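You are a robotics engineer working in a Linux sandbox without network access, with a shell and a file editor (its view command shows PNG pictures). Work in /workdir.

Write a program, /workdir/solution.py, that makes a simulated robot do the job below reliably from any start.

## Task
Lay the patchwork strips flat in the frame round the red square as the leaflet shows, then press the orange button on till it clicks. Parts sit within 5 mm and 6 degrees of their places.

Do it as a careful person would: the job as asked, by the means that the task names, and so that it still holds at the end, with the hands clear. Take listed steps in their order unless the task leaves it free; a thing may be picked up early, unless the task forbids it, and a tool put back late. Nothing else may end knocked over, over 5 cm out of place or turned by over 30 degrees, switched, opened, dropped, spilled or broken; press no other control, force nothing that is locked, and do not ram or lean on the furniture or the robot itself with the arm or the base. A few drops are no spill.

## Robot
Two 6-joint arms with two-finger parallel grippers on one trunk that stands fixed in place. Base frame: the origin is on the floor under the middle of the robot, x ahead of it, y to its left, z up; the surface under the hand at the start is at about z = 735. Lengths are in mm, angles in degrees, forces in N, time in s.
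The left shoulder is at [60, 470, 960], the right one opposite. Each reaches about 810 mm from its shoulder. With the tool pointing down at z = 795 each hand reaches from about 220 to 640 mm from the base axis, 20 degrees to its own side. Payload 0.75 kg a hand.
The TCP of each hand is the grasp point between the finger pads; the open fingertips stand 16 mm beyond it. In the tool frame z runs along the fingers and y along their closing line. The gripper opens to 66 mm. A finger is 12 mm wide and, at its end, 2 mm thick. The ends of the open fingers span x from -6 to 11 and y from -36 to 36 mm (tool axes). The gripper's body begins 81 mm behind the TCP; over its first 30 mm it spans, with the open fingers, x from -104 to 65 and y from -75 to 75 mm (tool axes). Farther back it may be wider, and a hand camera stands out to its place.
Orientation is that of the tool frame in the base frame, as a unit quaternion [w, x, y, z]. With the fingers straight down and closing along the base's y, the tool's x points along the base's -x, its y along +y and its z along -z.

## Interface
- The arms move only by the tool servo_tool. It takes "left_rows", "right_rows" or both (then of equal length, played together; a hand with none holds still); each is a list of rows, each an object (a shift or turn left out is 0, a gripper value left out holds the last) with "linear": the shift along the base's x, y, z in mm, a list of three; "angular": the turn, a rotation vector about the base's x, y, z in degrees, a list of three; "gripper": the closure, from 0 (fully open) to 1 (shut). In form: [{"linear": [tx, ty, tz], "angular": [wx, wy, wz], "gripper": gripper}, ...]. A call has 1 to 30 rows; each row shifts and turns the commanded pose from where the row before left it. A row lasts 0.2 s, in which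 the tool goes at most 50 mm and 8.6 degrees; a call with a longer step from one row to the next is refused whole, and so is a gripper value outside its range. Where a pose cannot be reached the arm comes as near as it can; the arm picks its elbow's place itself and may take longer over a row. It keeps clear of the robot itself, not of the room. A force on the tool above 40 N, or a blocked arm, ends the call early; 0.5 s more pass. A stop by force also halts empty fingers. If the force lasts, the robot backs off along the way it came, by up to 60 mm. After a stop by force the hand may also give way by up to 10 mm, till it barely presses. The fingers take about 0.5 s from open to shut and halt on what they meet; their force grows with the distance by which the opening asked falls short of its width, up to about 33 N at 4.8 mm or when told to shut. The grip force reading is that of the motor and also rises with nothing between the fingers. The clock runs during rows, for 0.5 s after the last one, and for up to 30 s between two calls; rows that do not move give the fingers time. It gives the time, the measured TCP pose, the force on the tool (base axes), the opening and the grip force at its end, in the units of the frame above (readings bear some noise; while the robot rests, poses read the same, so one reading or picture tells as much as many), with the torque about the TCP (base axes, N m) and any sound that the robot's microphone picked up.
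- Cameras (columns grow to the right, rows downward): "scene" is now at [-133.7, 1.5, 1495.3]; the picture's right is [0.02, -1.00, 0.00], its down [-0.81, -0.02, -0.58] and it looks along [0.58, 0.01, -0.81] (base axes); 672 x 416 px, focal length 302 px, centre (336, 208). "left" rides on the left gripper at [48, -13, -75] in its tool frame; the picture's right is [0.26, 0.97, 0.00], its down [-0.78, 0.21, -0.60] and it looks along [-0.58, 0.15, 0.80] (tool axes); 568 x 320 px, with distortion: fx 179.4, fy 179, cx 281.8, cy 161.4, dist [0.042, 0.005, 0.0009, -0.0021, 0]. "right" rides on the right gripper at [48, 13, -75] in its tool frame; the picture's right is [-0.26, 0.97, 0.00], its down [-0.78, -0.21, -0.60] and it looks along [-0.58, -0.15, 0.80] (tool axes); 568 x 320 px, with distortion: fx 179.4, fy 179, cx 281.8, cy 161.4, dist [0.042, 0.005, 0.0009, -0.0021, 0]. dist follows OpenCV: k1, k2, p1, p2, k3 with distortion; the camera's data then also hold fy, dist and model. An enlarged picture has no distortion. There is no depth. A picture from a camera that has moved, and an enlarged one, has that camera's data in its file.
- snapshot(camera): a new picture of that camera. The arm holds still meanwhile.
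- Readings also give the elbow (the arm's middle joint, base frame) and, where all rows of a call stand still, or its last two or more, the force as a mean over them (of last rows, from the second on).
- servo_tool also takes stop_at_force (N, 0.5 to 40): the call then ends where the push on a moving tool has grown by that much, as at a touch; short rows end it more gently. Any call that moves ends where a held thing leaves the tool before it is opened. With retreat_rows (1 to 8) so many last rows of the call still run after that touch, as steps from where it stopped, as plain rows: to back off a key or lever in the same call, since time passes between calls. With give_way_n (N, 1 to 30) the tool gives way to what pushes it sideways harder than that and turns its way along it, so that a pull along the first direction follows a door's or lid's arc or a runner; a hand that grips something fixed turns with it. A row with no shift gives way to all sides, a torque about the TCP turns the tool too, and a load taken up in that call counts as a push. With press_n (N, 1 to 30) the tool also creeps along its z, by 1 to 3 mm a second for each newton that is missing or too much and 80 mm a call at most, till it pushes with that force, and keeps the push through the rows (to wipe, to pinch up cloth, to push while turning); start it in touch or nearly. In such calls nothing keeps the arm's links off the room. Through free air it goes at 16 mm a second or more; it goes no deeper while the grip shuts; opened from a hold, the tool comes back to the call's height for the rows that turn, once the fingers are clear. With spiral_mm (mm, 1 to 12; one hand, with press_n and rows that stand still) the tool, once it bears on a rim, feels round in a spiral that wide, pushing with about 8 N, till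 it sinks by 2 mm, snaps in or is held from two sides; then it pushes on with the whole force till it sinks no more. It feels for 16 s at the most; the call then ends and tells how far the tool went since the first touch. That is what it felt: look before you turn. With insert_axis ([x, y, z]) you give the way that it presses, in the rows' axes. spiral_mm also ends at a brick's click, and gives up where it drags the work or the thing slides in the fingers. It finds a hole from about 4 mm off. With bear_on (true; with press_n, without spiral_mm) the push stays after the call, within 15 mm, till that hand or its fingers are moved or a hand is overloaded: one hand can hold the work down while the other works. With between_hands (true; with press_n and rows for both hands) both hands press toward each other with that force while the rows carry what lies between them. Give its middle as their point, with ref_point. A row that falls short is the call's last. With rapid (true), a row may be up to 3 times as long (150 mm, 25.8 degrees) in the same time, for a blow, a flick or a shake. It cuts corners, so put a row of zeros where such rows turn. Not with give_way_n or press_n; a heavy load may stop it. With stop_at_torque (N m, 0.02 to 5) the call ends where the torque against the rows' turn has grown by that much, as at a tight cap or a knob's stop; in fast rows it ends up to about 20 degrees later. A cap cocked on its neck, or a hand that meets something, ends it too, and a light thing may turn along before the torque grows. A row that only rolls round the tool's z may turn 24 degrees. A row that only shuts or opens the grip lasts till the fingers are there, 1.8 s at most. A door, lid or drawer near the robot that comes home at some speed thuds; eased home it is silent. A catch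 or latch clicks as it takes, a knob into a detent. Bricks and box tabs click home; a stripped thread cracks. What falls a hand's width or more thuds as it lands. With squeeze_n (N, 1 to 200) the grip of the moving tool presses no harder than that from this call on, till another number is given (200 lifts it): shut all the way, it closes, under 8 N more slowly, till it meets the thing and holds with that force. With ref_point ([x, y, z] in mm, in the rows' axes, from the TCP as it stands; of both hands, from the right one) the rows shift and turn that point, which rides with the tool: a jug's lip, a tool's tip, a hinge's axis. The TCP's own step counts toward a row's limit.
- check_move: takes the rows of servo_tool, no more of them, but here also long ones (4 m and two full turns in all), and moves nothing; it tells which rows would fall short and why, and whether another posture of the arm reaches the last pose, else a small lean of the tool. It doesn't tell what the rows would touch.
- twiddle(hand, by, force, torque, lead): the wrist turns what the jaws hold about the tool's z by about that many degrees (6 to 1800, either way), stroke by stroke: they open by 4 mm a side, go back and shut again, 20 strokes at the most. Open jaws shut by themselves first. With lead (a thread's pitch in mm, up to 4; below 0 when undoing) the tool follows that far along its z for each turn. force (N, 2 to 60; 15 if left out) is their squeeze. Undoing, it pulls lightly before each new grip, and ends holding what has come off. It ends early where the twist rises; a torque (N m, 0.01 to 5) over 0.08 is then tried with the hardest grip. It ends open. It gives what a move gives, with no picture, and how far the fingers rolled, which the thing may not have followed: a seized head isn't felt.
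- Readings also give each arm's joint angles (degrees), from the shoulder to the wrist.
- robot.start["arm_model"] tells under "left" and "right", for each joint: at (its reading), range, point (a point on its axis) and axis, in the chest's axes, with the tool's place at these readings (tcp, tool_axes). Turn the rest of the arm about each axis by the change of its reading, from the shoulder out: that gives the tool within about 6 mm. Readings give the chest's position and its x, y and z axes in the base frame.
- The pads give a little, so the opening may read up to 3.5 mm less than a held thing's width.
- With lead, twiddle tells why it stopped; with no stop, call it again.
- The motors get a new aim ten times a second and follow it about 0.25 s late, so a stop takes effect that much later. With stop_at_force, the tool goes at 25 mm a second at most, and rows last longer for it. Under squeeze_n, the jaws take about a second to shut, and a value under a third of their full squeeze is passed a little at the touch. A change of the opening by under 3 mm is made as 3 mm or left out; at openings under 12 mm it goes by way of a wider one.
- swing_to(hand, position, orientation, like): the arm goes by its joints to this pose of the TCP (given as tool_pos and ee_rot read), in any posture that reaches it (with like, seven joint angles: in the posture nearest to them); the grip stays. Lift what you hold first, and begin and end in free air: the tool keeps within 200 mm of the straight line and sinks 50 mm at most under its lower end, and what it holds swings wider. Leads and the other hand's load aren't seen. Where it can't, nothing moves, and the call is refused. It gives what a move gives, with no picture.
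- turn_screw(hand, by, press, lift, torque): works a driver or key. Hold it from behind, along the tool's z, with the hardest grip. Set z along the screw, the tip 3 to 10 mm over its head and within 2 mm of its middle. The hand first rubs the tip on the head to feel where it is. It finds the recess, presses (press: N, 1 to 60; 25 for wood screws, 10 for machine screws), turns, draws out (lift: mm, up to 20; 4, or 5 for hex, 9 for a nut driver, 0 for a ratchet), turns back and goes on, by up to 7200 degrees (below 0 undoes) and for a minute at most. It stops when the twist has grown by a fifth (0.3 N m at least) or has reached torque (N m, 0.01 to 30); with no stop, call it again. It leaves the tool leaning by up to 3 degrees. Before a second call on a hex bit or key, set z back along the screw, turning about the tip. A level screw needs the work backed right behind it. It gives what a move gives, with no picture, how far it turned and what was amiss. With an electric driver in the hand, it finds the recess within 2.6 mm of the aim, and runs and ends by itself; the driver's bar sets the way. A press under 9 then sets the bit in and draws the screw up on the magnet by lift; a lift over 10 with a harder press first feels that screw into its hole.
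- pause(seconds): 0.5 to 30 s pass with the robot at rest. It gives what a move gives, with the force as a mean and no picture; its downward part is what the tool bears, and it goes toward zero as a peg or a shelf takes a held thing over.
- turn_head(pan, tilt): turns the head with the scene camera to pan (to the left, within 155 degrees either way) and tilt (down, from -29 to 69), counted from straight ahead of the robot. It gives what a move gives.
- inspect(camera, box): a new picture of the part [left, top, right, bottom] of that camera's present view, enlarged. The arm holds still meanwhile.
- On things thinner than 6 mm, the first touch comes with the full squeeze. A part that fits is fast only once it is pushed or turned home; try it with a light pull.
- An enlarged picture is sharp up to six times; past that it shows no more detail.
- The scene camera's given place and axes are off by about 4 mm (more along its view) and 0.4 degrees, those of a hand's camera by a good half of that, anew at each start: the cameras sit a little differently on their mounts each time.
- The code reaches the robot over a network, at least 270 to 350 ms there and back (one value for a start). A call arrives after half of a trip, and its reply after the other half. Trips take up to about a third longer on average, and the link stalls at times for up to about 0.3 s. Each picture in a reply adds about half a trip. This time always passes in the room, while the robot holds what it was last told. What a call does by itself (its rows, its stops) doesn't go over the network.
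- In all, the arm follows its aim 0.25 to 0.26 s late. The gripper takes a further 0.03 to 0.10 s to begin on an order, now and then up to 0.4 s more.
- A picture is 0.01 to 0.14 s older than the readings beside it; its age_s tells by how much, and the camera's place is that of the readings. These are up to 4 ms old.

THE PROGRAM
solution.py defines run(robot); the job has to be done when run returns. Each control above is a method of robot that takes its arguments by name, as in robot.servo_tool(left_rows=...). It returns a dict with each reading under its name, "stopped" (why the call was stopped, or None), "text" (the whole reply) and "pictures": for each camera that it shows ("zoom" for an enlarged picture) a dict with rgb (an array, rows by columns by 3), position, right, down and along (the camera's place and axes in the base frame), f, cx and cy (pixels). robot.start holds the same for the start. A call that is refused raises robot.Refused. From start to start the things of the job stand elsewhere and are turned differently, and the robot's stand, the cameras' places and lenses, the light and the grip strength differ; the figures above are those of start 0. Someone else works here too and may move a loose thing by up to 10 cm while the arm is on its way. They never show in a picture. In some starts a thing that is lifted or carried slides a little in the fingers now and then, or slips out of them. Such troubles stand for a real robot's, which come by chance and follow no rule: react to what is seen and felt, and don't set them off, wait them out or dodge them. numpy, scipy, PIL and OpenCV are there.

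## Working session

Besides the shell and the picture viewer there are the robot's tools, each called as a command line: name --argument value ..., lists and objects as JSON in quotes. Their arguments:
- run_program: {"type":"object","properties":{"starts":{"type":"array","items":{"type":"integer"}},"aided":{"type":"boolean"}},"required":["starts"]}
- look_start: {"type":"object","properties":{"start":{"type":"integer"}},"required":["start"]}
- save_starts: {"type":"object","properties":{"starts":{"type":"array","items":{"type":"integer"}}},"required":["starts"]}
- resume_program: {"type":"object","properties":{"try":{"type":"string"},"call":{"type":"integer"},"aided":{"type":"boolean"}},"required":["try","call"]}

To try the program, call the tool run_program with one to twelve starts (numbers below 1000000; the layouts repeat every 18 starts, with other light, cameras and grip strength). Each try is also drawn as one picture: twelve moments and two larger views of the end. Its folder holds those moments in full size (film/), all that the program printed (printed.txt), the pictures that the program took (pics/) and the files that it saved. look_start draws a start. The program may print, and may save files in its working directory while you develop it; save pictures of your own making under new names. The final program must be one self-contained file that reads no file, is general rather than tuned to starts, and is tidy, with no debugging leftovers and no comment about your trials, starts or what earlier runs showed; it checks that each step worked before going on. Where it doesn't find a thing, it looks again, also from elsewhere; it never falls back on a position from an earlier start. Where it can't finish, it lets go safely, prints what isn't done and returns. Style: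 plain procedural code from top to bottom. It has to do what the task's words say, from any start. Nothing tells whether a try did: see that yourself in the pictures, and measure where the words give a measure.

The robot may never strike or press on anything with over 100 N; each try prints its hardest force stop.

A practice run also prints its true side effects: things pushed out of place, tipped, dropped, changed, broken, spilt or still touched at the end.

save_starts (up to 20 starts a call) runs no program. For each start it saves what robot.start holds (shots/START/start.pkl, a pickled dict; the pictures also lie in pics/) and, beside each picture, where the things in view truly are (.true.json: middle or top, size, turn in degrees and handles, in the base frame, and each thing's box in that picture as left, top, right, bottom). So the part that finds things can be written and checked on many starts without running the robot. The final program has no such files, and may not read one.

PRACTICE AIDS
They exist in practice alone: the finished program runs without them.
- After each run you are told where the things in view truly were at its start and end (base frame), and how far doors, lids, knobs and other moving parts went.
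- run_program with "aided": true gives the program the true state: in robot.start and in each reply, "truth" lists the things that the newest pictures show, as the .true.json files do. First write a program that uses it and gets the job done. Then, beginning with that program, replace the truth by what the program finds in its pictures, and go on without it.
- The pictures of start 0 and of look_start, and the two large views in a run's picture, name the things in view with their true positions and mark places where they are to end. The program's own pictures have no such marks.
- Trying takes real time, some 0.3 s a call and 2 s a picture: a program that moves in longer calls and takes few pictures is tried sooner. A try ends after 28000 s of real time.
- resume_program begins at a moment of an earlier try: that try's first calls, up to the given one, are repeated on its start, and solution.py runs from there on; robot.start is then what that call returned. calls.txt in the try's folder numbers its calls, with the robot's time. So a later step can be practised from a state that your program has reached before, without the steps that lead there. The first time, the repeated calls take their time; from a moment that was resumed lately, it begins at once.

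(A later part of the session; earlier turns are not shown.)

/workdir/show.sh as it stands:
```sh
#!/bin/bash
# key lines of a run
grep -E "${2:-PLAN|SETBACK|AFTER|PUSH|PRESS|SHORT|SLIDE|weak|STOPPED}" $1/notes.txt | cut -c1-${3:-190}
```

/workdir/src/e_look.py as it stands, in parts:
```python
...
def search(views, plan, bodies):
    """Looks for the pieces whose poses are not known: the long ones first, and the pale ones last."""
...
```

View /workdir/m.png

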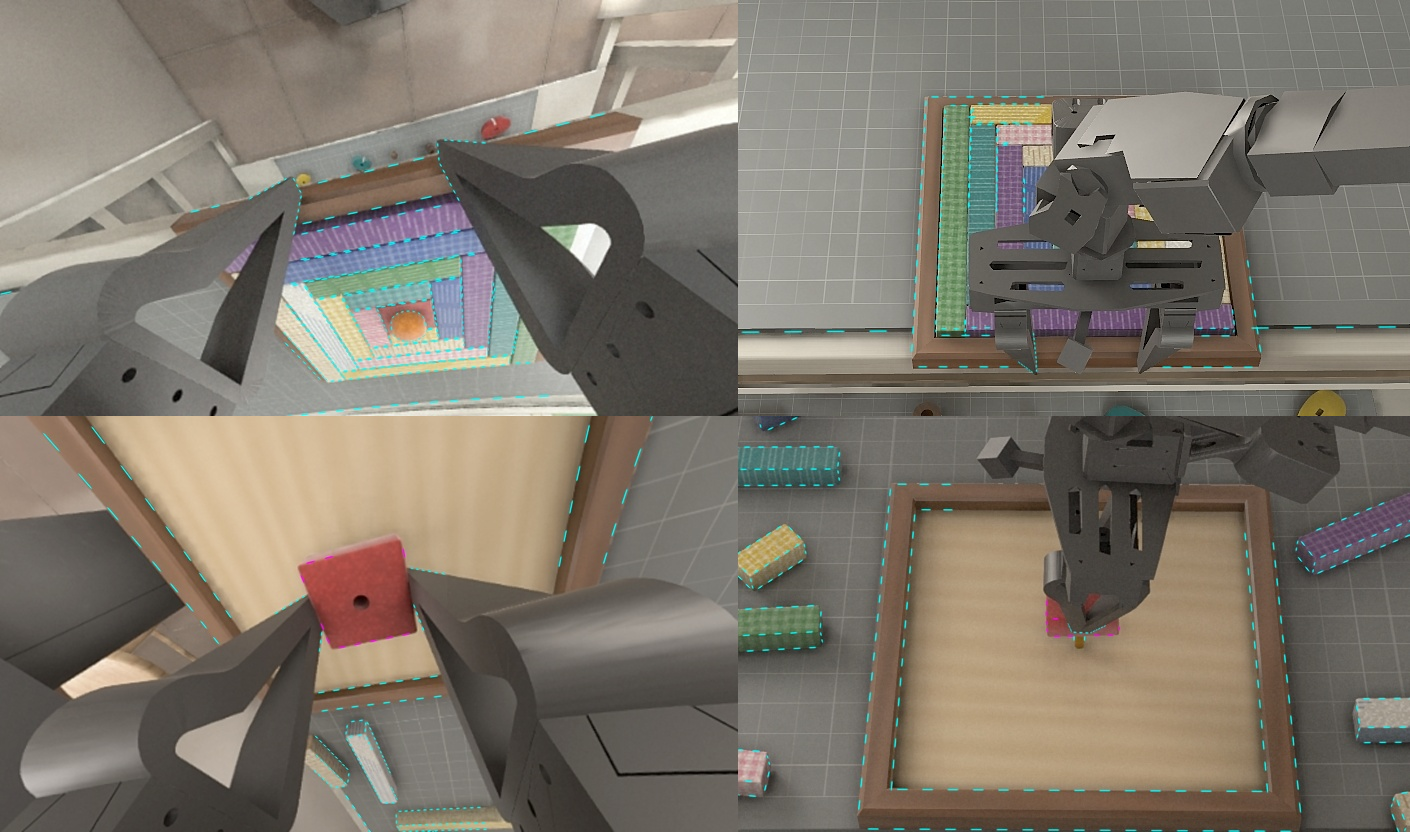

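View /workdir/m2.png

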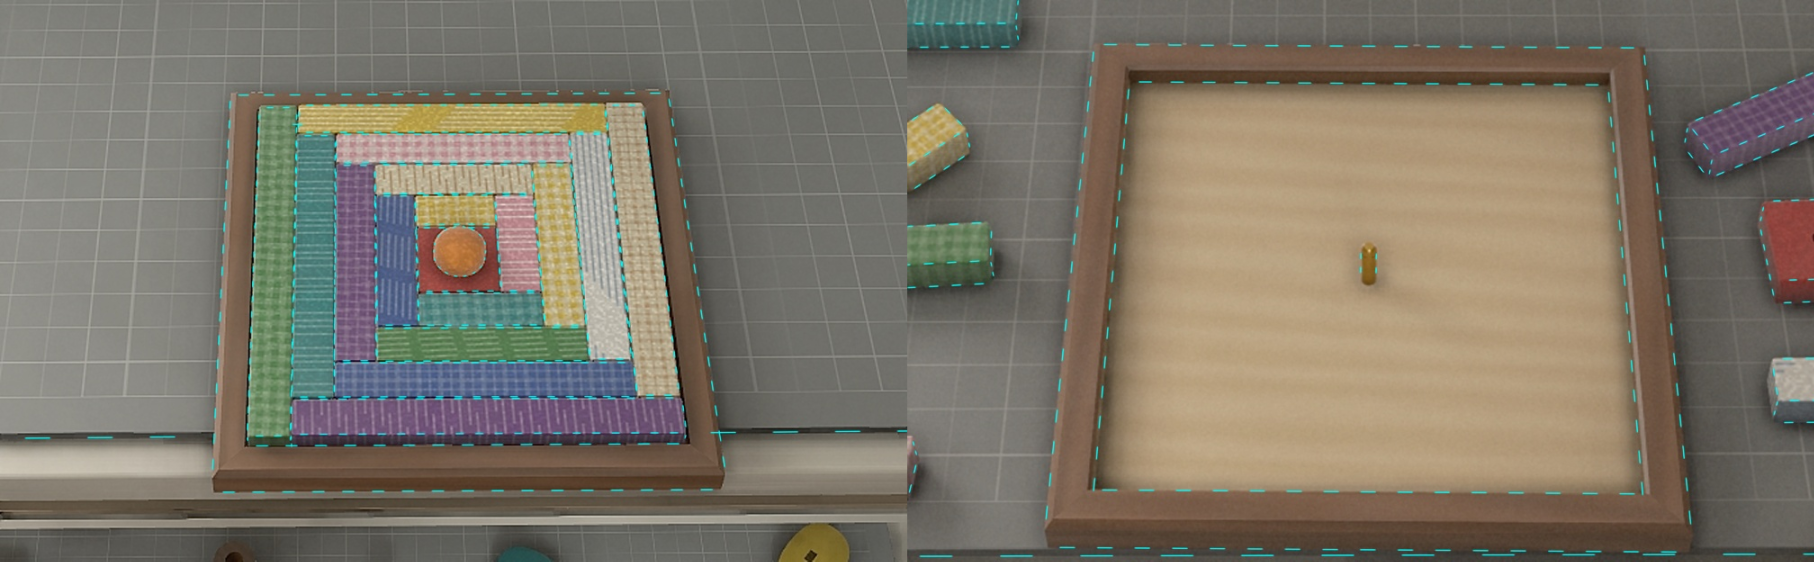

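```bash
cd /workdir && cat > t25.py <<'E'
import sys,re,numpy as np
for run in sys.argv[1:]:
    T=open(run+'/notes.txt').read().splitlines(); L=[l.split() for l in T]
    last=None; R=[]; M=[]; pos=None
    for i,l in enumerate(L):
        if l[1]=='ROUND': pos=np.array(re.search(r'\[(.*?)\]',T[i])[1].split(),float)
        if l[1]=='frame':
            s=float(l[-1]); tw=np.array(re.search(r'\[(.*?)\]',T[i])[1].split(),float)
            nxt=next((x[1] for x in L[i+1:] if x[1] in('look','ROUND','SETBACK')),None)
            if nxt=='ROUND': last=s; continue
            nr=next((np.array(re.search(r'\[(.*?)\]',x)[1].split(),float) for x in T[i:] if ' ROUND ' in x),pos)
            if nxt=='SETBACK' and np.linalg.norm(nr-pos)>5: M.append((round(s/last,2),tw.tolist(),(nr-pos).round().tolist()))
            else: R.append((round(s/last,2),round(float(np.hypot(*tw[:2])),1)))
    print(run[5:],sorted(R)[:2],max(r[1] for r in R),M)
E
python3 t25.py runs/025_* runs/024_start{2,8,10}; ./show.sh runs/025_start10 "PLAN|SETBACK|STAND|AFTER|PUSH" 150 | tr -s ' ' | grep -B3 -A2 "row 24" | head -20
```

```text
025_start10 [(0.93, 0.1), (0.96, 0.1)] 15.2 [(0.28, [-6.7, 20.6, 0.2], [39.0, -38.0])]
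025_start12 [(0.94, 0.0), (0.94, 0.1)] 1.3 [(0.68, [8.6, 1.5, 0.8], [9.0, -64.0])]
025_start13 [(0.82, 0.4), (0.85, 0.0)] 2.2 []
025_start14 [(0.71, 0.3), (0.71, 0.3)] 1.9 []
025_start16 [(0.87, 0.2), (0.89, 0.4)] 5.1 []
025_start17 [(0.89, 0.6), (0.93, 0.4)] 2.2 []
025_start2 [(0.93, 0.1), (0.94, 0.1)] 4.7 [(0.68, [5.0, -0.0, 2.0], [7.0, -63.0])]
025_start4 [(0.96, 0.1), (0.96, 0.3)] 0.3 []
025_start5 [(0.85, 2.2), (0.86, 0.1)] 3.9 []
025_start7 [(0.95, 0.1), (0.96, 0.1)] 2.2 []
025_start8 [(0.91, 0.1), (0.92, 0.1)] 2.4 []
025_start9 [(0.7, 1.2), (0.7, 1.2)] 1.7 [(0.74, [-5.7, 1.3, -0.1], [-5.0, -44.0])]
024_start2 [(0.9, 0.2), (0.94, 0.1)] 2.6 [(0.51, [8.6, 0.6, 0.7], [9.0, -56.0])]
024_start8 [(0.9, 0.1), (0.9, 0.1)] 1.3 [(0.39, [0.3, 5.2, -0.3], [-73.0, 5.0])]
024_start10 [(0.2, 3.3), (0.96, 3.1)] 3.3 []
544 AFTER white 140 mm strip False True 0.95
549 STAND right [313.1 -82.7 766.5 178.1 0. 0. ] 0.0
564 PLAN pink 120 mm strip left frame cost 2.78 direct 2.78 grip [-44.8 180. 28. ] slant 0 roll 0 [481.8 -88.9]
576 SETBACK stopped in row 24 (left hand): the force on the tool passed its limit at 40 N (the readings are from after the stop); the commanded pose i
585 PUSH cream 80 mm strip 0 [ 6. -1.8 2.1 -0. ]
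585 STAND right [472.1 -88.5 771.1 177.3 6. 0. ] 0.06
598 AFTER cream 80 mm strip True [ 0.6 -1.5 1.6 0. ] 0.72
603 PLAN pink 120 mm strip left frame cost 3.18 direct 3.18 grip [-44.8 180. 28. ] slant 0 roll 0 [481.8 -89. ]
615 SETBACK stopped in row 24 (left hand): the force on the tool passed its limit at 40 N (the readings are from after the stop); the commanded pose i
624 PUSH cream 80 mm strip 0 [ 5.7 -1.7 1.8 0. ]
624 STAND right [472.1 -88.4 771.1 177.3 6. 0. ] 0.06
638 AFTER cream 80 mm strip True [ 2.3 -1.5 2. 0. ] 0.63
643 PLAN pink 120 mm strip left frame cost 3.74 direct 3.74 grip [-44.8 180. 28. ] slant 0 roll 0 [481.8 -88.9]
654 SETBACK stopped in row 24 (left hand): the force on the tool passed its limit at 40 N (the readings are from after the stop); the commanded pose i
663 PLAN pink 120 mm strip left frame cost 4.13 direct 4.13 grip [-44.8 180. 28. ] slant 0 roll 0 [481.8 -88.9]
674 SETBACK stopped in row 24 (left hand): the force on the tool passed its limit at 40 N (the readings are from after the stop); the commanded pose i
683 PLAN cream 80 mm strip right frame cost 0.27 direct 0.27 grip [ 7.4 180. 7. ] slant 0 roll 0 [461.8 -88. ]
707 AFTER cream 80 mm strip True [-0.1 0. 0.2 -0. ] 0.93
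```

```bash
cd /workdir && ./show.sh runs/025_start4 "PLAN|SETBACK|STAND|AFTER|PUSH|found|shut|look.*piece| > " 200 | tr -s ' ' | awk '$1<10 || $1>195' | head -40
```

```text
9 found yellow 160 mm strip [ 428.2 -338.3 747.9] False 0.87 [0.6 0.6 1.2] ERR [-5.8 -4.3 -1.1] yaw -0.7 tilt 2/0
199 PLAN teal 60 mm strip left frame cost 0.02 direct 0.02 grip [ 6.1 0. 14. ] slant 0 roll 0 [379.3 -22.6]
202 look [-2.5 -0.4 0.5 0.6 0.4 0.3] marks 0.70/42 fing 0.73/30 piece 0.76/18 0.89/25 g 0 [0.83, 0.44, 0.47] [-0.1 2.6 -0.9 -9.7 2.1 -6.4] ERR [-3.9 -1. 0.1] yaw 1.3 tilt 10/10
204 look [ 0. 0. -0.1 0. 0. 0. ] marks 0.69/42 fing 0.73/30 piece 0.87/18 0.91/21 g 0 [0.89, 0.64, 0.47, 0.35] [-0.1 -0.3 0. -1.2 -0.3 -0.5] ERR [-4. -1.3 0.1] yaw 0.8 tilt 11/10
204 SETBACK the teal 60 mm strip lies otherwise than it seemed
209 PLAN teal 60 mm strip left mat cost 3.31 direct inf grip [ -4.6 180. 7. ] slant 0 roll 0 [435.4 474.8]
212 look [-0.5 -0.6 0.2 0.4 0.2 0. ] marks 0.70/254 fing 0.77/30 piece 0.83/18 0.91/25 g 0 [0.88, 0.61, 0.52, 0.42] [-0.1 -0.3 0.2 -0.6 -0.1 -0.7] ERR [-4.2 -1.6 0.3] yaw 0.1 tilt 11/10
214 look [-0.1 -0.1 -0. 0. -0. -0. ] marks 0.68/254 fing 0.74/30 piece 0.82/18 0.91/25 g 0 [0.87, 0.61, 0.5, 0.43] [-0. -0.1 0. -0.2 -0. -0.2] ERR [-4.2 -1.6 0.3] yaw -0.1 tilt 12/10
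217 look [ 0.4 0.1 0.2 -0.1 0.1 -0. ] marks 0.73/168 fing 0.74/30 piece 0.92/18 0.83/21 g 0 [0.87, 0.69, 0.53, 0.42] [ 0.3 0.2 -0.1 1.7 -1.4 0.7] ERR [-4. -1.4 0.2] yaw 0.3 tilt 10/10
219 look [-0.1 0. 0. -0. 0. -0. ] marks 0.73/168 fing 0.72/30 piece 0.93/18 0.81/21 g 0 [0.87, 0.6, 0.54, 0.4] [ 0.1 0.1 -0.1 0.2 -0.4 -0. ] ERR [-3.9 -1.3 0.2] yaw 0.2 tilt 10/10
221 shut 18.6 depth 15.86
225 look [-0.1 -0.7 -0.1 0.1 -0.5 -0.1] marks 0.76/121 fing 0.76/18 piece 0.95/11 0.83/17 g 0 [0.88, 0.88] [ 0.1 -0.5 0.1 -0.2 -0. 0.1] ERR [-3.8 -0.6 0.3] yaw -0.2 tilt 1/1
228 look [ 0.3 -0.2 -0.2 -0.1 -0.2 -0.3] marks 0.66/44 fing 0.70/18 piece 0.93/10 0.83/16 g 0 [0.87, 0.89] [ 0. -0.1 0.1 -0.2 0. 0.1] ERR [-4.1 -1.3 -0.4] yaw -0.1 tilt 0/2
229 > down think [498. -57.6 -6. ] true [499.9 -61.7 -5. ] yaw 17.8 tilt 2 F [-0.4 -0.8 -0.3]
234 look [-0. 0.3 -0. 0.1 0.2 0.2] marks 0.75/154 fing 0.90/21 piece 0.85/18 0.92/26 g 0 [0.89, 0.67, 0.28, 0.32] [-0.8 -0.1 -7.6 -1. 2.8 0.3] ERR [-4. -1. -0.5] yaw 0.3 tilt 3/0
236 look [ 0. 0.1 -0.1 -0. 0. 0. ] marks 0.77/154 fing 0.88/21 piece 0.88/18 0.96/15 g 0 [0.91, 0.67, 0.31, 0.3] [ 0.1 0. -0.5 -0.4 1.2 0.3] ERR [-3.9 -0.9 -1. ] yaw 0.5 tilt 4/0
236 AFTER teal 60 mm strip False False 0.91
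241 PLAN teal 60 mm strip left mat cost 6.33 direct inf grip [-15. 180. 0.] slant -8 roll 0 [493.1 482.4]
244 look [ 0.2 0.3 -0.2 -0.4 0.1 0. ] marks 0.71/219 fing 0.85/17 piece 0.90/14 0.94/13 g 0 [0.92, 0.65, 0.3, 0.38] [ 0.3 0.3 -0.4 0.1 -0.1 0.1] ERR [-3.6 -0.6 -1.4] yaw 0.6 tilt 4/0
246 look [-0. 0. -0. 0. -0. 0.] marks 0.71/219 fing 0.80/18 piece 0.91/14 0.95/13 g 0 [0.93, 0.65, 0.29, 0.36] [ 0.1 0.1 -0.1 -0. 0.3 0.1] ERR [-3.5 -0.5 -1.6] yaw 0.7 tilt 4/0
249 look [-0.1 -0.2 0.3 -0.2 -0.1 -0.1] marks 0.73/143 fing 0.68/17 piece 0.99/12 0.82/5 g 0 [0.94, 0.51, 0.33, 0.56] [ 0.1 0.1 0.4 1.5 -1.8 -0.2] ERR [-3.4 -0.4 -1.2] yaw 0.5 tilt 2/0
251 look [ 0. 0.1 -0. -0. -0. -0.1] marks 0.73/141 fing 0.67/17 piece 0.95/14 0.80/5 g 0 [0.91, 0.79, 0.33, 0.54] [ 0.2 0.1 -0.3 -0.2 -0.2 -0.1] ERR [-3.2 -0.3 -1.5] yaw 0.3 tilt 2/0
253 shut 19.1 depth 7.6
257 look [ 0.4 0.6 0. 0. -0.5 -0.2] marks 0.61/25 fing 0.72/25 piece 0.74/12 0.62/24 g 0 [0.66, 0.68] [ 0.6 -0.1 -0.1 -0.3 -0.3 0. ] ERR [-3.6 0.2 -1.2] yaw -0.5 tilt 1/7
260 look [ 0.1 0. 0.3 0. -0.1 -0. ] marks 0.63/13 fing 0.75/25 piece 0.72/12 0.66/25 g 0 [0.68, 0.69] [ 0.1 0. -0.2 -0.3 -0.3 -0.1] ERR [-2.9 -0.1 -1.8] yaw -0.5 tilt 1/7
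261 > down think [ 505.4 -116.7 1.3] true [ 505.7 -120.4 2. ] yaw 74.8 tilt 9 F [-6.2 -0.5 8.4]
266 look [-0.3 -0.2 0.1 -0.2 0.2 0. ] marks 0.23/5 fing 0.76/23 piece 0.78/18 0.82/25 g 0 [0.8, 0.49, 0.38, 0.31] [ -0.6 -0.1 -5.8 -6.4 -15.4 0.6] ERR [-4.4 -0.5 -0.5] yaw 1.5 tilt 17/20
268 look [ 0.1 0.1 -0.1 -0.1 0.2 -0. ] marks 0.36/5 fing 0.78/24 piece 0.87/18 0.87/23 g 0 [0.87, 0.66, 0.36, 0.37] [ 0.6 -0.1 -0.4 -0.3 -2.1 -0.5] ERR [-3.8 -0.6 -0.9] yaw 0.9 tilt 19/20
268 AFTER teal 60 mm strip False False 0.87
273 PLAN teal 60 mm strip left mat cost 3.5 direct inf grip [ -7.5 180. 21. ] slant 0 roll 0 [544. 495.7]
276 look [ 0.2 0.6 -0.7 -0.4 0.2 0.1] marks 0.27/7 fing 0.89/26 piece 0.85/18 0.91/16 g 0 [0.88, 0.73, 0.42, 0.33] [ 0.3 -0.1 0.3 -1.2 -1.3 -0.6] ERR [-3.5 -0.6 -0.6] yaw 0.6 tilt 21/20
278 look [ 0.2 0.1 -0.3 -0.1 0.1 -0. ] marks 0.27/7 fing 0.90/27 piece 0.84/18 0.90/16 g 0 [0.87, 0.74, 0.39, 0.33] [ 0.2 0.1 -0.1 0. -0.3 -0.1] ERR [-3.4 -0.6 -0.8] yaw 0.5 tilt 21/20
281 look [ 0.1 -0.1 0.1 -0.1 -0. -0. ] marks 0.25/4 fing 0.86/28 piece 0.85/18 0.88/16 g 0 [0.86, 0.72, 0.37, 0.35] [ 0.1 0.2 -0.4 0.6 0.2 0.4] ERR [-3.2 -0.4 -1.2] yaw 0.7 tilt 21/20
283 look [ 0. 0. -0.1 -0.1 -0. 0. ] marks 0.25/4 fing 0.83/28 piece 0.85/18 0.92/17 g 0 [0.89, 0.74, 0.37, 0.34] [-0.1 -0.1 0.1 0.3 -0.3 0. ] ERR [-3.3 -0.4 -1.1] yaw 0.5 tilt 21/20
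285 shut 18.6 depth 20.51
289 look [-0. -2.4 1.4 0.3 0.5 -0.1] marks 0.32/22 fing 0.91/12 piece 0.98/12 0.70/7 g 0 [0.88, 0.89] [-0.2 -0.1 0.1 -0.1 -0. -0.1] ERR [-4.8 -0.9 0.1] yaw 0.5 tilt 3/2
292 look [-0.3 -0.6 -1.1 0.1 -0. 0. ] marks 0.25/19 fing 0.65/12 piece 0.97/12 0.74/7 g 0 [0.89, 0.9] [ 0. -0. 0.2 -0.2 0.1 0.1] ERR [-4.9 -0.5 -1.2] yaw 0.6 tilt 0/2
292 SETBACK the table does not look as it did
301 found cream 80 mm strip [528.6 397.5 749. ] True 0.78 [0.2 0.7 1. ] ERR [183.2 831. 0. ] yaw 25.4 tilt 0/0
304 found teal 60 mm strip [553.5 489.7 752.9] False 0.44 [0.1 0.4 0.5] ERR [ 1.1 -8.9 -4.1] yaw 32.5 tilt 1/37
```

```bash
cd /workdir && ls && ls runs | tail -20 && cat src/a_geometry* src/b_fit*
```

```text
H.pkl
W.pkl
WW.pkl
bak024
build.py
cases.py
dev.py
devhead.py
devtail.py
ed.py
exp
ident.py
kin.py
lays.py
lib.py
m.jpg
m.png
m2.png
mont.py
o1.txt
o2.txt
p30.py
pics
replay.py
rng.sh
rounds.py
runs
shots
show.sh
solution.py
src
start0
t1.py
t10.py
t11.py
t12.py
t13.py
t14.py
t15.py
t16.py
t17.py
t18.py
t19.py
t2.py
t20.py
t21.py
t22.py
t23.py
t24.py
t24b.py
t25.py
t26.py
t27.py
t28.py
t29.py
t3.py
t30.py
t31.py
t32.py
t4.py
t5.py
t6.py
t7.py
t8.py
t9.py
tab.py
024_start11
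024_start2
024_start3
024_start4
024_start5
024_start6
024_start8
024_start9
025_start10
025_start12
025_start13
025_start14
025_start16
025_start17
025_start2
025_start4
025_start5
025_start7
025_start8
025_start9
import cv2
import numpy as np
from scipy import ndimage
from scipy.optimize import linprog
from scipy.spatial import ConvexHull
from scipy.spatial.transform import Rotation

# ---------------------------------------------------------------- the kit

TABLE_Z = 735.0
MAT_Z = 741.0
MAT = np.array([360.0, 880.0])
FLOOR = 7.0            # heights in the frame, from its underside
WALL = 16.0
PIN_TOP = 29.0
OUTER = 116.0          # half widths of the frame
INNER = 100.5
WIDTH = 20.0           # section of a strip
THICK = 16.0
TIP = 16.0             # from the tool point to the ends of the fingers

# The gripper's rail, bracket, motor and camera, as corners in the tool's axes.
GRIPPER_BOXES = [([-22, -75, -112], [22, 75, -81]), ([-104, -24, -135], [-22, 24, -78]),
                 ([-28, -25, -225], [28, 25, -112]), ([22, -30, -112], [66, 30, -68])]

RINGS = [
    [("yellow", 40), ("pink", 60), ("teal", 60), ("blue", 80)],
    [("cream", 80), ("yellow", 100), ("green", 100), ("purple", 120)],
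    [("pink", 120), ("white", 140), ("blue", 140), ("teal", 160)],
    [("yellow", 160), ("cream", 180), ("purple", 180), ("green", 200)],
]

# Log ratios of red and of blue to green, against the grey of the mat.
TINTS = {"red": (0.94, -0.06), "orange": (0.65, -0.7), "yellow": (0.14, -0.52), "pink": (0.27, 0.05),
         "teal": (-0.49, 0.02), "blue": (-0.15, 0.39), "cream": (0.1, -0.18), "green": (-0.3, -0.37),
         "purple": (0.28, 0.39), "white": (0.0, 0.0), "brown": (0.3, -0.23), "grey": (0.0, 0.0)}


class Setback(Exception):
    """A step did not go as planned; the arms withdraw and the table is looked over again."""


# ---------------------------------------------------------------- geometry

X, Y, Z = np.eye(3)


def unit(v):
    return v / (np.linalg.norm(v, axis=-1, keepdims=True) + 1e-12)


def bell(value, width):
    return np.exp(-0.5 * (value / width) ** 2)


def ramp(value, low, high):
    return np.clip((value - low) / (high - low), 0, 1)


def shift(x=0.0, y=0.0, z=0.0):
    T = np.eye(4)
    T[:3, 3] = x, y, z
    return T


def turn(x=0.0, y=0.0, z=0.0):
    """The pose turned by a rotation vector in degrees."""
    T = np.eye(4)
    T[:3, :3] = cv2.Rodrigues(np.radians([x, y, z]))[0]
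    return T


def inverse(T):
    return np.linalg.inv(T)


def apply(T, points):
    return np.asarray(points, float) @ T[:3, :3].T + T[:3, 3]


def moved(T, twist):
    """The pose shifted by twist[:3] and turned about its own origin by twist[3:], in base axes."""
    out = turn(*twist[3:]) @ T
    out[..., :3, 3] = T[..., :3, 3] + twist[:3]
    return out


def twist_between(A, B):
    spin = Rotation.from_matrix(B[:3, :3] @ A[:3, :3].T).as_rotvec(degrees=True)
    return np.r_[B[:3, 3] - A[:3, 3], spin]


def yaw_of(T):
    return np.degrees(np.arctan2(T[1, 0], T[0, 0]))


def corners(low, high):
    return np.array([[x, y, z] for x in (low[0], high[0]) for y in (low[1], high[1])
                     for z in (low[2], high[2])], float)


def convex(points, radius=0.0, shortest=7.0, piece=14.0):
    """A convex solid rounded by radius: its faces, and its edges cut into short pieces."""
    points = np.asarray(points, float)
    hull = ConvexHull(points)
    edges = []
    for i, neighbours in enumerate(hull.neighbors):
        for k, j in enumerate(neighbours):
            first, second = hull.equations[i, :3], hull.equations[j, :3]
            a, b = points[np.delete(hull.simplices[i], k)]
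            length = np.linalg.norm(b - a)
            if j > i and first @ second < 0.9999 and length >= shortest:
                count = int(np.ceil(length / piece))
                step = (b - a) / count
                edges += [[a + step * (m + 0.5), step / 2, first, second] for m in range(count)]
    planes = np.unique(hull.equations.round(6), axis=0) - [0, 0, 0, radius]
    return {"points": points, "planes": planes, "radius": radius,
            "edges": np.array(edges).reshape(-1, 4, 3)}


def block(size, radius=0.0, centre=(0, 0, 0), **cut):
    half = np.array(size) / 2 - radius
    return convex(corners(-half, half) + centre, radius, **cut)


def frame_solids():
    profile = [(OUTER, 0), (OUTER, WALL - 3), (OUTER - 3, WALL), (INNER + 1.5, WALL),
               (INNER, WALL - 1.5), (INNER, FLOOR)]
    wall = [[r, side * r, z] for r, z in profile for side in (-1, 1)]
    solids = [convex(apply(turn(z=90 * k), wall), shortest=50) for k in range(4)]
    return solids + [block([6, 6, PIN_TOP - FLOOR + 2], 2.95, [0, 0, (PIN_TOP + FLOOR - 2) / 2])]


def button_solids():
    angles = np.radians(np.arange(0, 360, 22.5))
    rings = [(9.55, -4.0), (9.55, 1.3), (4.5, 4.0)]
    return [convex([[r * np.cos(a), r * np.sin(a), z] for r, z in rings for a in angles], 3.0, shortest=1.5)]


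def finger_points(opening, shares):
    """Corners of cuts through both fingers, at shares of the way from their ends to where they bend."""
    end = corners([-2.1, 0, TIP], [7.75, 2.1, TIP])[::2]
    bend = corners([-15, 3.5, -20], [14, 20.5, -20])[::2]
    finger = np.concatenate([end + share * (bend - end) for share in shares]) + [0, opening / 2, 0]
    return np.array([finger, finger * [1, -1, 1]])


def fingertip_solids(opening):
    blades = [convex(points, piece=4) for points in finger_points(opening, [0, 1])]
    return [dict(blade, edges=blade["edges"][blade["edges"][:, 0, 2] > -5]) for blade in blades]


def finger_solids(opening, margin):
    knuckle = np.r_[corners([-23, 5, -50], [24, 25, -42]), corners([-18, 6, -81], [16, 25, -80])]
    knuckles = [np.r_[bend, (knuckle + [0, opening / 2, 0]) * [1, side, 1]]
                for bend, side in zip(finger_points(opening, [1]), (1, -1))]
    return [convex(points, margin) for points in [*finger_points(opening, [0, 1]), *knuckles]]


def gripper_points(opening):
    """Points of the fingers and the gripper's body that would touch something first."""
    boxes = [corners(*box) for box in GRIPPER_BOXES]
    middles = [(box[1::2] + box[[3, 7, 1, 5]]) / 2 for box in boxes]
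    return np.concatenate([*finger_points(opening, [0, 0.14, 0.28, 0.45, 0.7, 1]), *boxes, *middles])


def hidden(eye, points, bodies, slack=1.0):
    """Which points lie behind some body, seen from eye."""
    out = np.zeros(len(points), bool)
    reach = 1 - slack / np.linalg.norm(points - eye, axis=1)
    for body in bodies:
        local = inverse(body["pose"])
        start, rays = apply(local, eye), (points - eye) @ local[:3, :3].T
        for solid in body["solids"]:
            normals = solid["planes"][:, :3]
            rate = rays @ normals.T
            cross = -(normals @ start + solid["planes"][:, 3]) / np.where(abs(rate) < 1e-9, 1e-9, rate)
            enter = np.where(rate < 0, cross, 0).max(1)
            leave = np.where(rate >= 0, cross, 9).min(1)
            out |= (enter < leave) & (enter < reach)
    return out


def make_bodies():
    """All things on the table, the pieces in the leaflet's order, each with its place in the frame."""
    def body(name, colour, solids, **more):
        return name, dict(name=name, colour=colour, solids=solids, pose=None, sure=False, laid=False,
                          tries=0, rests=[], **more)

    level = FLOOR + THICK / 2
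    board = apply(turn(y=30), corners([-3, -212, 0], [20, 212, 300]))
    bodies = [body("mat", "grey", [block([*MAT, 6], 0, [0, 0, -3], piece=30)]),
              body("leaflet", "grey", [convex(board)]),
              body("frame", "brown", frame_solids()),
              body("red square", "red", [block([39.6, 39.6, THICK], 1.5, piece=8)], cloth=True,
                   size=np.array([40, 40, THICK]), turns=4, place=shift(z=level), ring=0)]
    for ring, strips in enumerate(RINGS, 1):
        for side, (colour, length) in enumerate(strips):
            # A strip's x runs along it and its y points away from the red square.
            place = turn(z=-90 * (side + 1)) @ shift(-10 if side in (1, 2) else 0, 10 + WIDTH * ring, level)
            solid = block([length - 0.4, WIDTH - 0.4, THICK], 1.5, piece=9)
            bodies.append(body(f"{colour} {length} mm strip", colour, [solid], cloth=True,
                               size=np.array([length, WIDTH, THICK]), turns=2, place=place, ring=ring))
    bodies.append(body("orange button", "orange", button_solids(), size=np.array([25.0, 25.0, 14.0]),
                       clicked=False, turns=12, place=shift(z=FLOOR + THICK + 7), ring=5))
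    return {name: dict(body, number=number) for number, (name, body) in enumerate(bodies)}


def pieces(bodies):
    return [body for body in bodies.values() if "size" in body]


def located(bodies, but=None):
    return [body for body in bodies.values() if body["pose"] is not None and body is not but]


def clearance(points, bodies):
    """For each point, about how far it is from the nearest of the bodies."""
    least = np.full(np.shape(points)[:-1], 999.0)
    for body in bodies:
        local = apply(inverse(body["pose"]), points)
        for solid in body["solids"]:
            least = np.minimum(least, (local @ solid["planes"][:, :3].T + solid["planes"][:, 3]).max(-1))
    return least


def beyond(body, half, points):
    """How far points lie outside a rectangle round the body's middle, seen from above."""
    return (abs(apply(inverse(body["pose"]), points)[..., :2]) - half).max(-1)


# ---------------------------------------------------------------- fitting models to pictures

SCAN = 32              # samples to either side of an edge


def as_view(picture):
    pose = np.eye(4)
    pose[:3] = np.array([picture[key] for key in ("right", "down", "along", "position")], float).T
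    pose[:3, :3] = Rotation.from_matrix(pose[:3, :3]).as_matrix()
    return {"rgb": np.asarray(picture["rgb"], np.float32), "pose": pose, "grey": np.zeros(2),
            "f": np.array([picture["f"], picture.get("fy", picture["f"])]),
            "centre": np.array([picture["cx"], picture["cy"]]) - 0.5,
            "dist": np.array(picture.get("dist", np.zeros(5)), float), "covers": []}


def project(view, points):
    """Pixels of points; far outside the picture for those behind the camera."""
    local = apply(inverse(view["pose"]), points)
    depth = np.maximum(local[..., 2], 0.2 * np.linalg.norm(local, axis=-1))
    x, y = local[..., 0] / depth, local[..., 1] / depth
    k1, k2, p1, p2, k3 = view["dist"]
    r = x * x + y * y
    gain = 1 + r * (k1 + r * (k2 + r * k3))
    bent = np.stack([x * gain + 2 * p1 * x * y + p2 * (r + 2 * x * x),
                     y * gain + p1 * (r + 2 * y * y) + 2 * p2 * x * y], -1)
    return np.where(local[..., 2:] > 0, bent * view["f"] + view["centre"], -9999)


def colours_at(view, points):
    """Colours at an array of points; NaN outside the picture."""
    pixels = project(view, points).astype(np.float32).reshape(len(points), -1, 2)
    colours = cv2.remap(view["rgb"], pixels, None, cv2.INTER_LINEAR, borderValue=(np.nan,) * 3)
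    return colours.reshape(np.shape(points))


def tint(rgb):
    """Log ratios of red and blue to green, and log brightness."""
    log = np.log(rgb + 6.0)
    return np.stack([log[..., 0] - log[..., 1], log[..., 2] - log[..., 1], log.mean(-1)], -1)


def outline(eye, body):
    """Pieces of the body's edges that face the eye: middle, half length, normal, and whether a crease."""
    start = apply(inverse(body["pose"]), eye)
    found = []
    for solid in body["solids"]:
        middle, half, first, second = solid["edges"].transpose(1, 0, 2)
        sight = unit(start - middle)
        facing = np.sort([(first * sight).sum(1), (second * sight).sum(1)], axis=0)
        # Cloth that is seen at a grazing angle does not show its colour.
        grazing = 0.2 * body.get("cloth", False)
        rim = (facing[0] < grazing) & (facing[1] >= grazing)
        crease = (facing[0] > 0.25) & body.get("cloth", False)
        outward = unit(first + second)
        normal = unit(np.cross(half, sight))
        downward = (first - second) * np.sign((second - first) @ body["pose"][2, :3] + 1e-9)[:, None]
        normal *= np.sign((normal * np.where(rim[:, None], outward, downward)).sum(1, keepdims=True) + 1e-9)
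        middle = middle + solid["radius"] * np.where(rim[:, None], normal, outward)
        found.append(np.c_[middle, half, normal, crease][rim | crease])
    found = np.concatenate(found)
    axes = body["pose"][:3, :3]
    return apply(body["pose"], found[:, :3]), found[:, 3:6] @ axes.T, found[:, 6:9] @ axes.T, found[:, 9] > 0


def lever(points, normals, origin):
    """How far each point goes along its normal per unit of a twist about origin."""
    return np.c_[normals, np.radians(np.cross(points - origin, normals))]


def either_side(profile, widths):
    """Means of each profile over so many samples before and after each sample."""
    index, each = np.arange(2 * SCAN + 1), np.arange(len(profile))[:, None]
    width = np.minimum(np.maximum(widths.round().astype(int), 1)[:, None], np.minimum(index, 2 * SCAN - index))
    total = np.cumsum(profile, 1) - profile / 2
    count = np.maximum(width, 1)[..., None]
    return (total - total[each, index - width]) / count, (total[each, index + width] - total) / count


def contrast(inside, outside):
    """How much two patches differ in tint, brightness and roughness."""
    change = (tint(inside[..., :3]) - tint(outside[..., :3])) * [1, 1, 0.3]
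    return np.hypot(np.linalg.norm(change, axis=-1), inside[..., 3] - outside[..., 3])


def scan_edges(view, body, spread, bodies, origin, scale):
    """For each visible piece of the body's edges, how edge-like the picture is at each offset across it."""
    eye = view["pose"][:3, 3]
    middle, half, normal, crease = outline(eye, body)
    others = [b for b in bodies if b["name"] != body["name"]] + view["covers"]
    probes = np.concatenate([middle + 0.7 * half, middle - 0.7 * half])
    seen = np.isfinite(colours_at(view, probes)[:, 0])
    if seen.any():
        seen &= ~(hidden(eye, probes, others, 2.5) | hidden(eye, probes, [body], 12.0))
    seen = seen.reshape(2, -1).all(0)
    sight = unit(middle - eye)
    pixel = np.linalg.norm(middle - eye, axis=1) * (sight @ view["pose"][:3, 2]) / view["f"][0]
    seen &= (pixel > 0) & (pixel < 2.6) & (np.linalg.norm(np.cross(half, sight), axis=1) > 0.6 * pixel)
    if not seen.any():
        return None
    middle, half, normal, crease, pixel = (a[seen] for a in (middle, half, normal, crease, pixel))
    effect = lever(middle, normal, origin) @ spread
    step = np.maximum(np.maximum(0.5 * pixel, 0.15), (3 * scale * np.linalg.norm(effect, axis=1) + 5) / SCAN)
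    across = np.arange(-SCAN, SCAN + 1)[None, :, None, None] * (step[:, None] * normal)[:, None, None]
    along = np.linspace(-0.9, 0.9, 10)[None, None, :, None] * half[:, None, None]
    samples = colours_at(view, middle[:, None, None] + across + along)
    blind = np.isnan(samples[..., 0]).any(2)
    samples = np.nan_to_num(samples)
    profile = np.dstack([samples.mean(2), np.log(samples[..., 2] + 6).std(2), blind])

    inside, outside = either_side(profile, np.maximum(1.6, 2.5 * pixel) / step)
    strength = contrast(inside, outside)
    if body.get("cloth"):
        # The pattern of the cloth makes edges too, but they vanish over a wider stretch.
        strength = np.minimum(strength, 1.3 * contrast(*either_side(profile, 5.0 / step)))
    own = np.array(TINTS[body["colour"]])
    apart = np.linalg.norm(tint(np.array([inside, outside])[..., :3])[..., :2] - view["grey"] - own, axis=-1)
    strength *= 0.1 + 0.9 * bell(np.maximum(apart[0], apart[1] * crease[:, None]), 0.12 + 0.35 * np.linalg.norm(own))
    strength[inside[..., 4] + outside[..., 4] > 0] = 0
    slope = (np.gradient(profile[..., :3], axis=1) * unit(outside[..., :3] - inside[..., :3])).sum(-1)
    return {"effect": effect, "step": step, "pixel": pixel, "score": strength / (strength + 0.15),
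            "slope": ndimage.gaussian_filter1d(slope, 1.0, axis=1)}


def search_edges(effect, step, score):
    """A rough guess at the unknowns, by trying many at random, six unknowns at a time."""
    random, guess = np.random.default_rng(0), np.zeros(effect.shape[1])
    for first in range(0, len(guess), 6):
        part = effect[:, first:first + 6]
        each = np.flatnonzero(abs(part).sum(1) > 0)
        if len(each) == 0:
            continue
        tries = random.normal(size=(3000, part.shape[1]))
        tries[:1000] *= 0.4
        for blur, scatter in ((3.0, 0.3), (2.0, 0.15), (1.2, 0.07), (0.8, 0.03), (0.6, 0.0)):
            smooth = ndimage.gaussian_filter1d(score ** 2, blur, axis=1)
            at = np.rint((effect[each] @ guess + tries @ part[each].T) / step[each]).astype(int) + SCAN
            merit = smooth[each, np.clip(at, 0, 2 * SCAN)].mean(1) * np.exp(-0.008 * (tries ** 2).sum(1))
            best = tries[np.argsort(-merit)[:40]]
            tries = np.r_[best, np.repeat(best, 25, 0) + scatter * random.normal(size=(1000, part.shape[1]))]
        guess[first:first + 6] = best[0]
    return guess


def match_edges(scans, start, search):
    """The unknowns that lay the models' edges on those of the pictures, and how well each edge agrees."""
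    effect, step, pixel, score, slope = (np.concatenate([s[key] for s in scans])
                                         for key in ("effect", "step", "pixel", "score", "slope"))
    each, index = np.arange(len(step)), np.arange(-SCAN, SCAN + 1)
    noise = 0.3 + 0.4 * pixel
    change = search_edges(effect, step, score) if search else 0 * start
    for window in (3.0, 2.0, 1.5):
        gap = (index * step[:, None] - (effect @ change)[:, None]) / noise[:, None]
        peak = np.argmax(score * bell(gap, 2.5 * window), 1)
        near = bell(index + SCAN - peak[:, None], 2.5) * np.maximum(slope, 1e-3) ** 2
        offset = step * (near @ index) / near.sum(1)
        for _ in range(4):
            trust = ramp(score[each, peak], 0, 0.4) ** 2
            trust /= (1 + ((offset - effect @ change) / (window * noise)) ** 2) ** 2
            weighted = effect.T * trust / noise ** 2 / 3
            change = np.linalg.solve(weighted @ effect + np.eye(len(start)), weighted @ offset - start)
    return start + change, trust


def about(origin, twist):
    """The motion that a twist about origin makes."""
    return moved(shift(*origin), twist) @ shift(*-origin)


def fit_edges(links, bodies, origin):
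    """Fits unknowns of unit spread to pictures.

    A link (view, body, spread) says that in this view the body is off by the twist spread @ unknowns about
    origin. Returns the unknowns and, for each link, how well each visible edge agrees (0 to 1).
    """
    unknowns = np.zeros(links[0][2].shape[1])
    for scale in (1.0, 0.4):
        scans = []
        for view, body, spread in links:
            back = inverse(about(origin, spread @ unknowns))
            covers = [dict(cover, pose=back @ cover["pose"]) for cover in view["covers"]]
            scans.append(scan_edges(dict(view, pose=back @ view["pose"], covers=covers), body, spread,
                                    bodies, origin, scale))
        if not any(scans):
            return 0 * unknowns, [np.zeros(0) for _ in links]
        unknowns, trust = match_edges([scan for scan in scans if scan], unknowns, scale == 1.0)
    return unknowns, np.split(trust, np.cumsum([len(scan["step"]) if scan else 0 for scan in scans])[:-1])


def support(trusts):
    """The share of the visible edges that agree."""
    return np.concatenate(trusts).sum() / max(sum(map(len, trusts)), 4)


def fit_body(views, body, bodies, spread):
    """Where the body truly lies, near its supposed pose."""
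    unknowns, trusts = fit_edges([(view, body, spread) for view in views], bodies, body["pose"][:3, 3])
    return {"pose": moved(body["pose"], spread @ unknowns), "support": support(trusts)}
```

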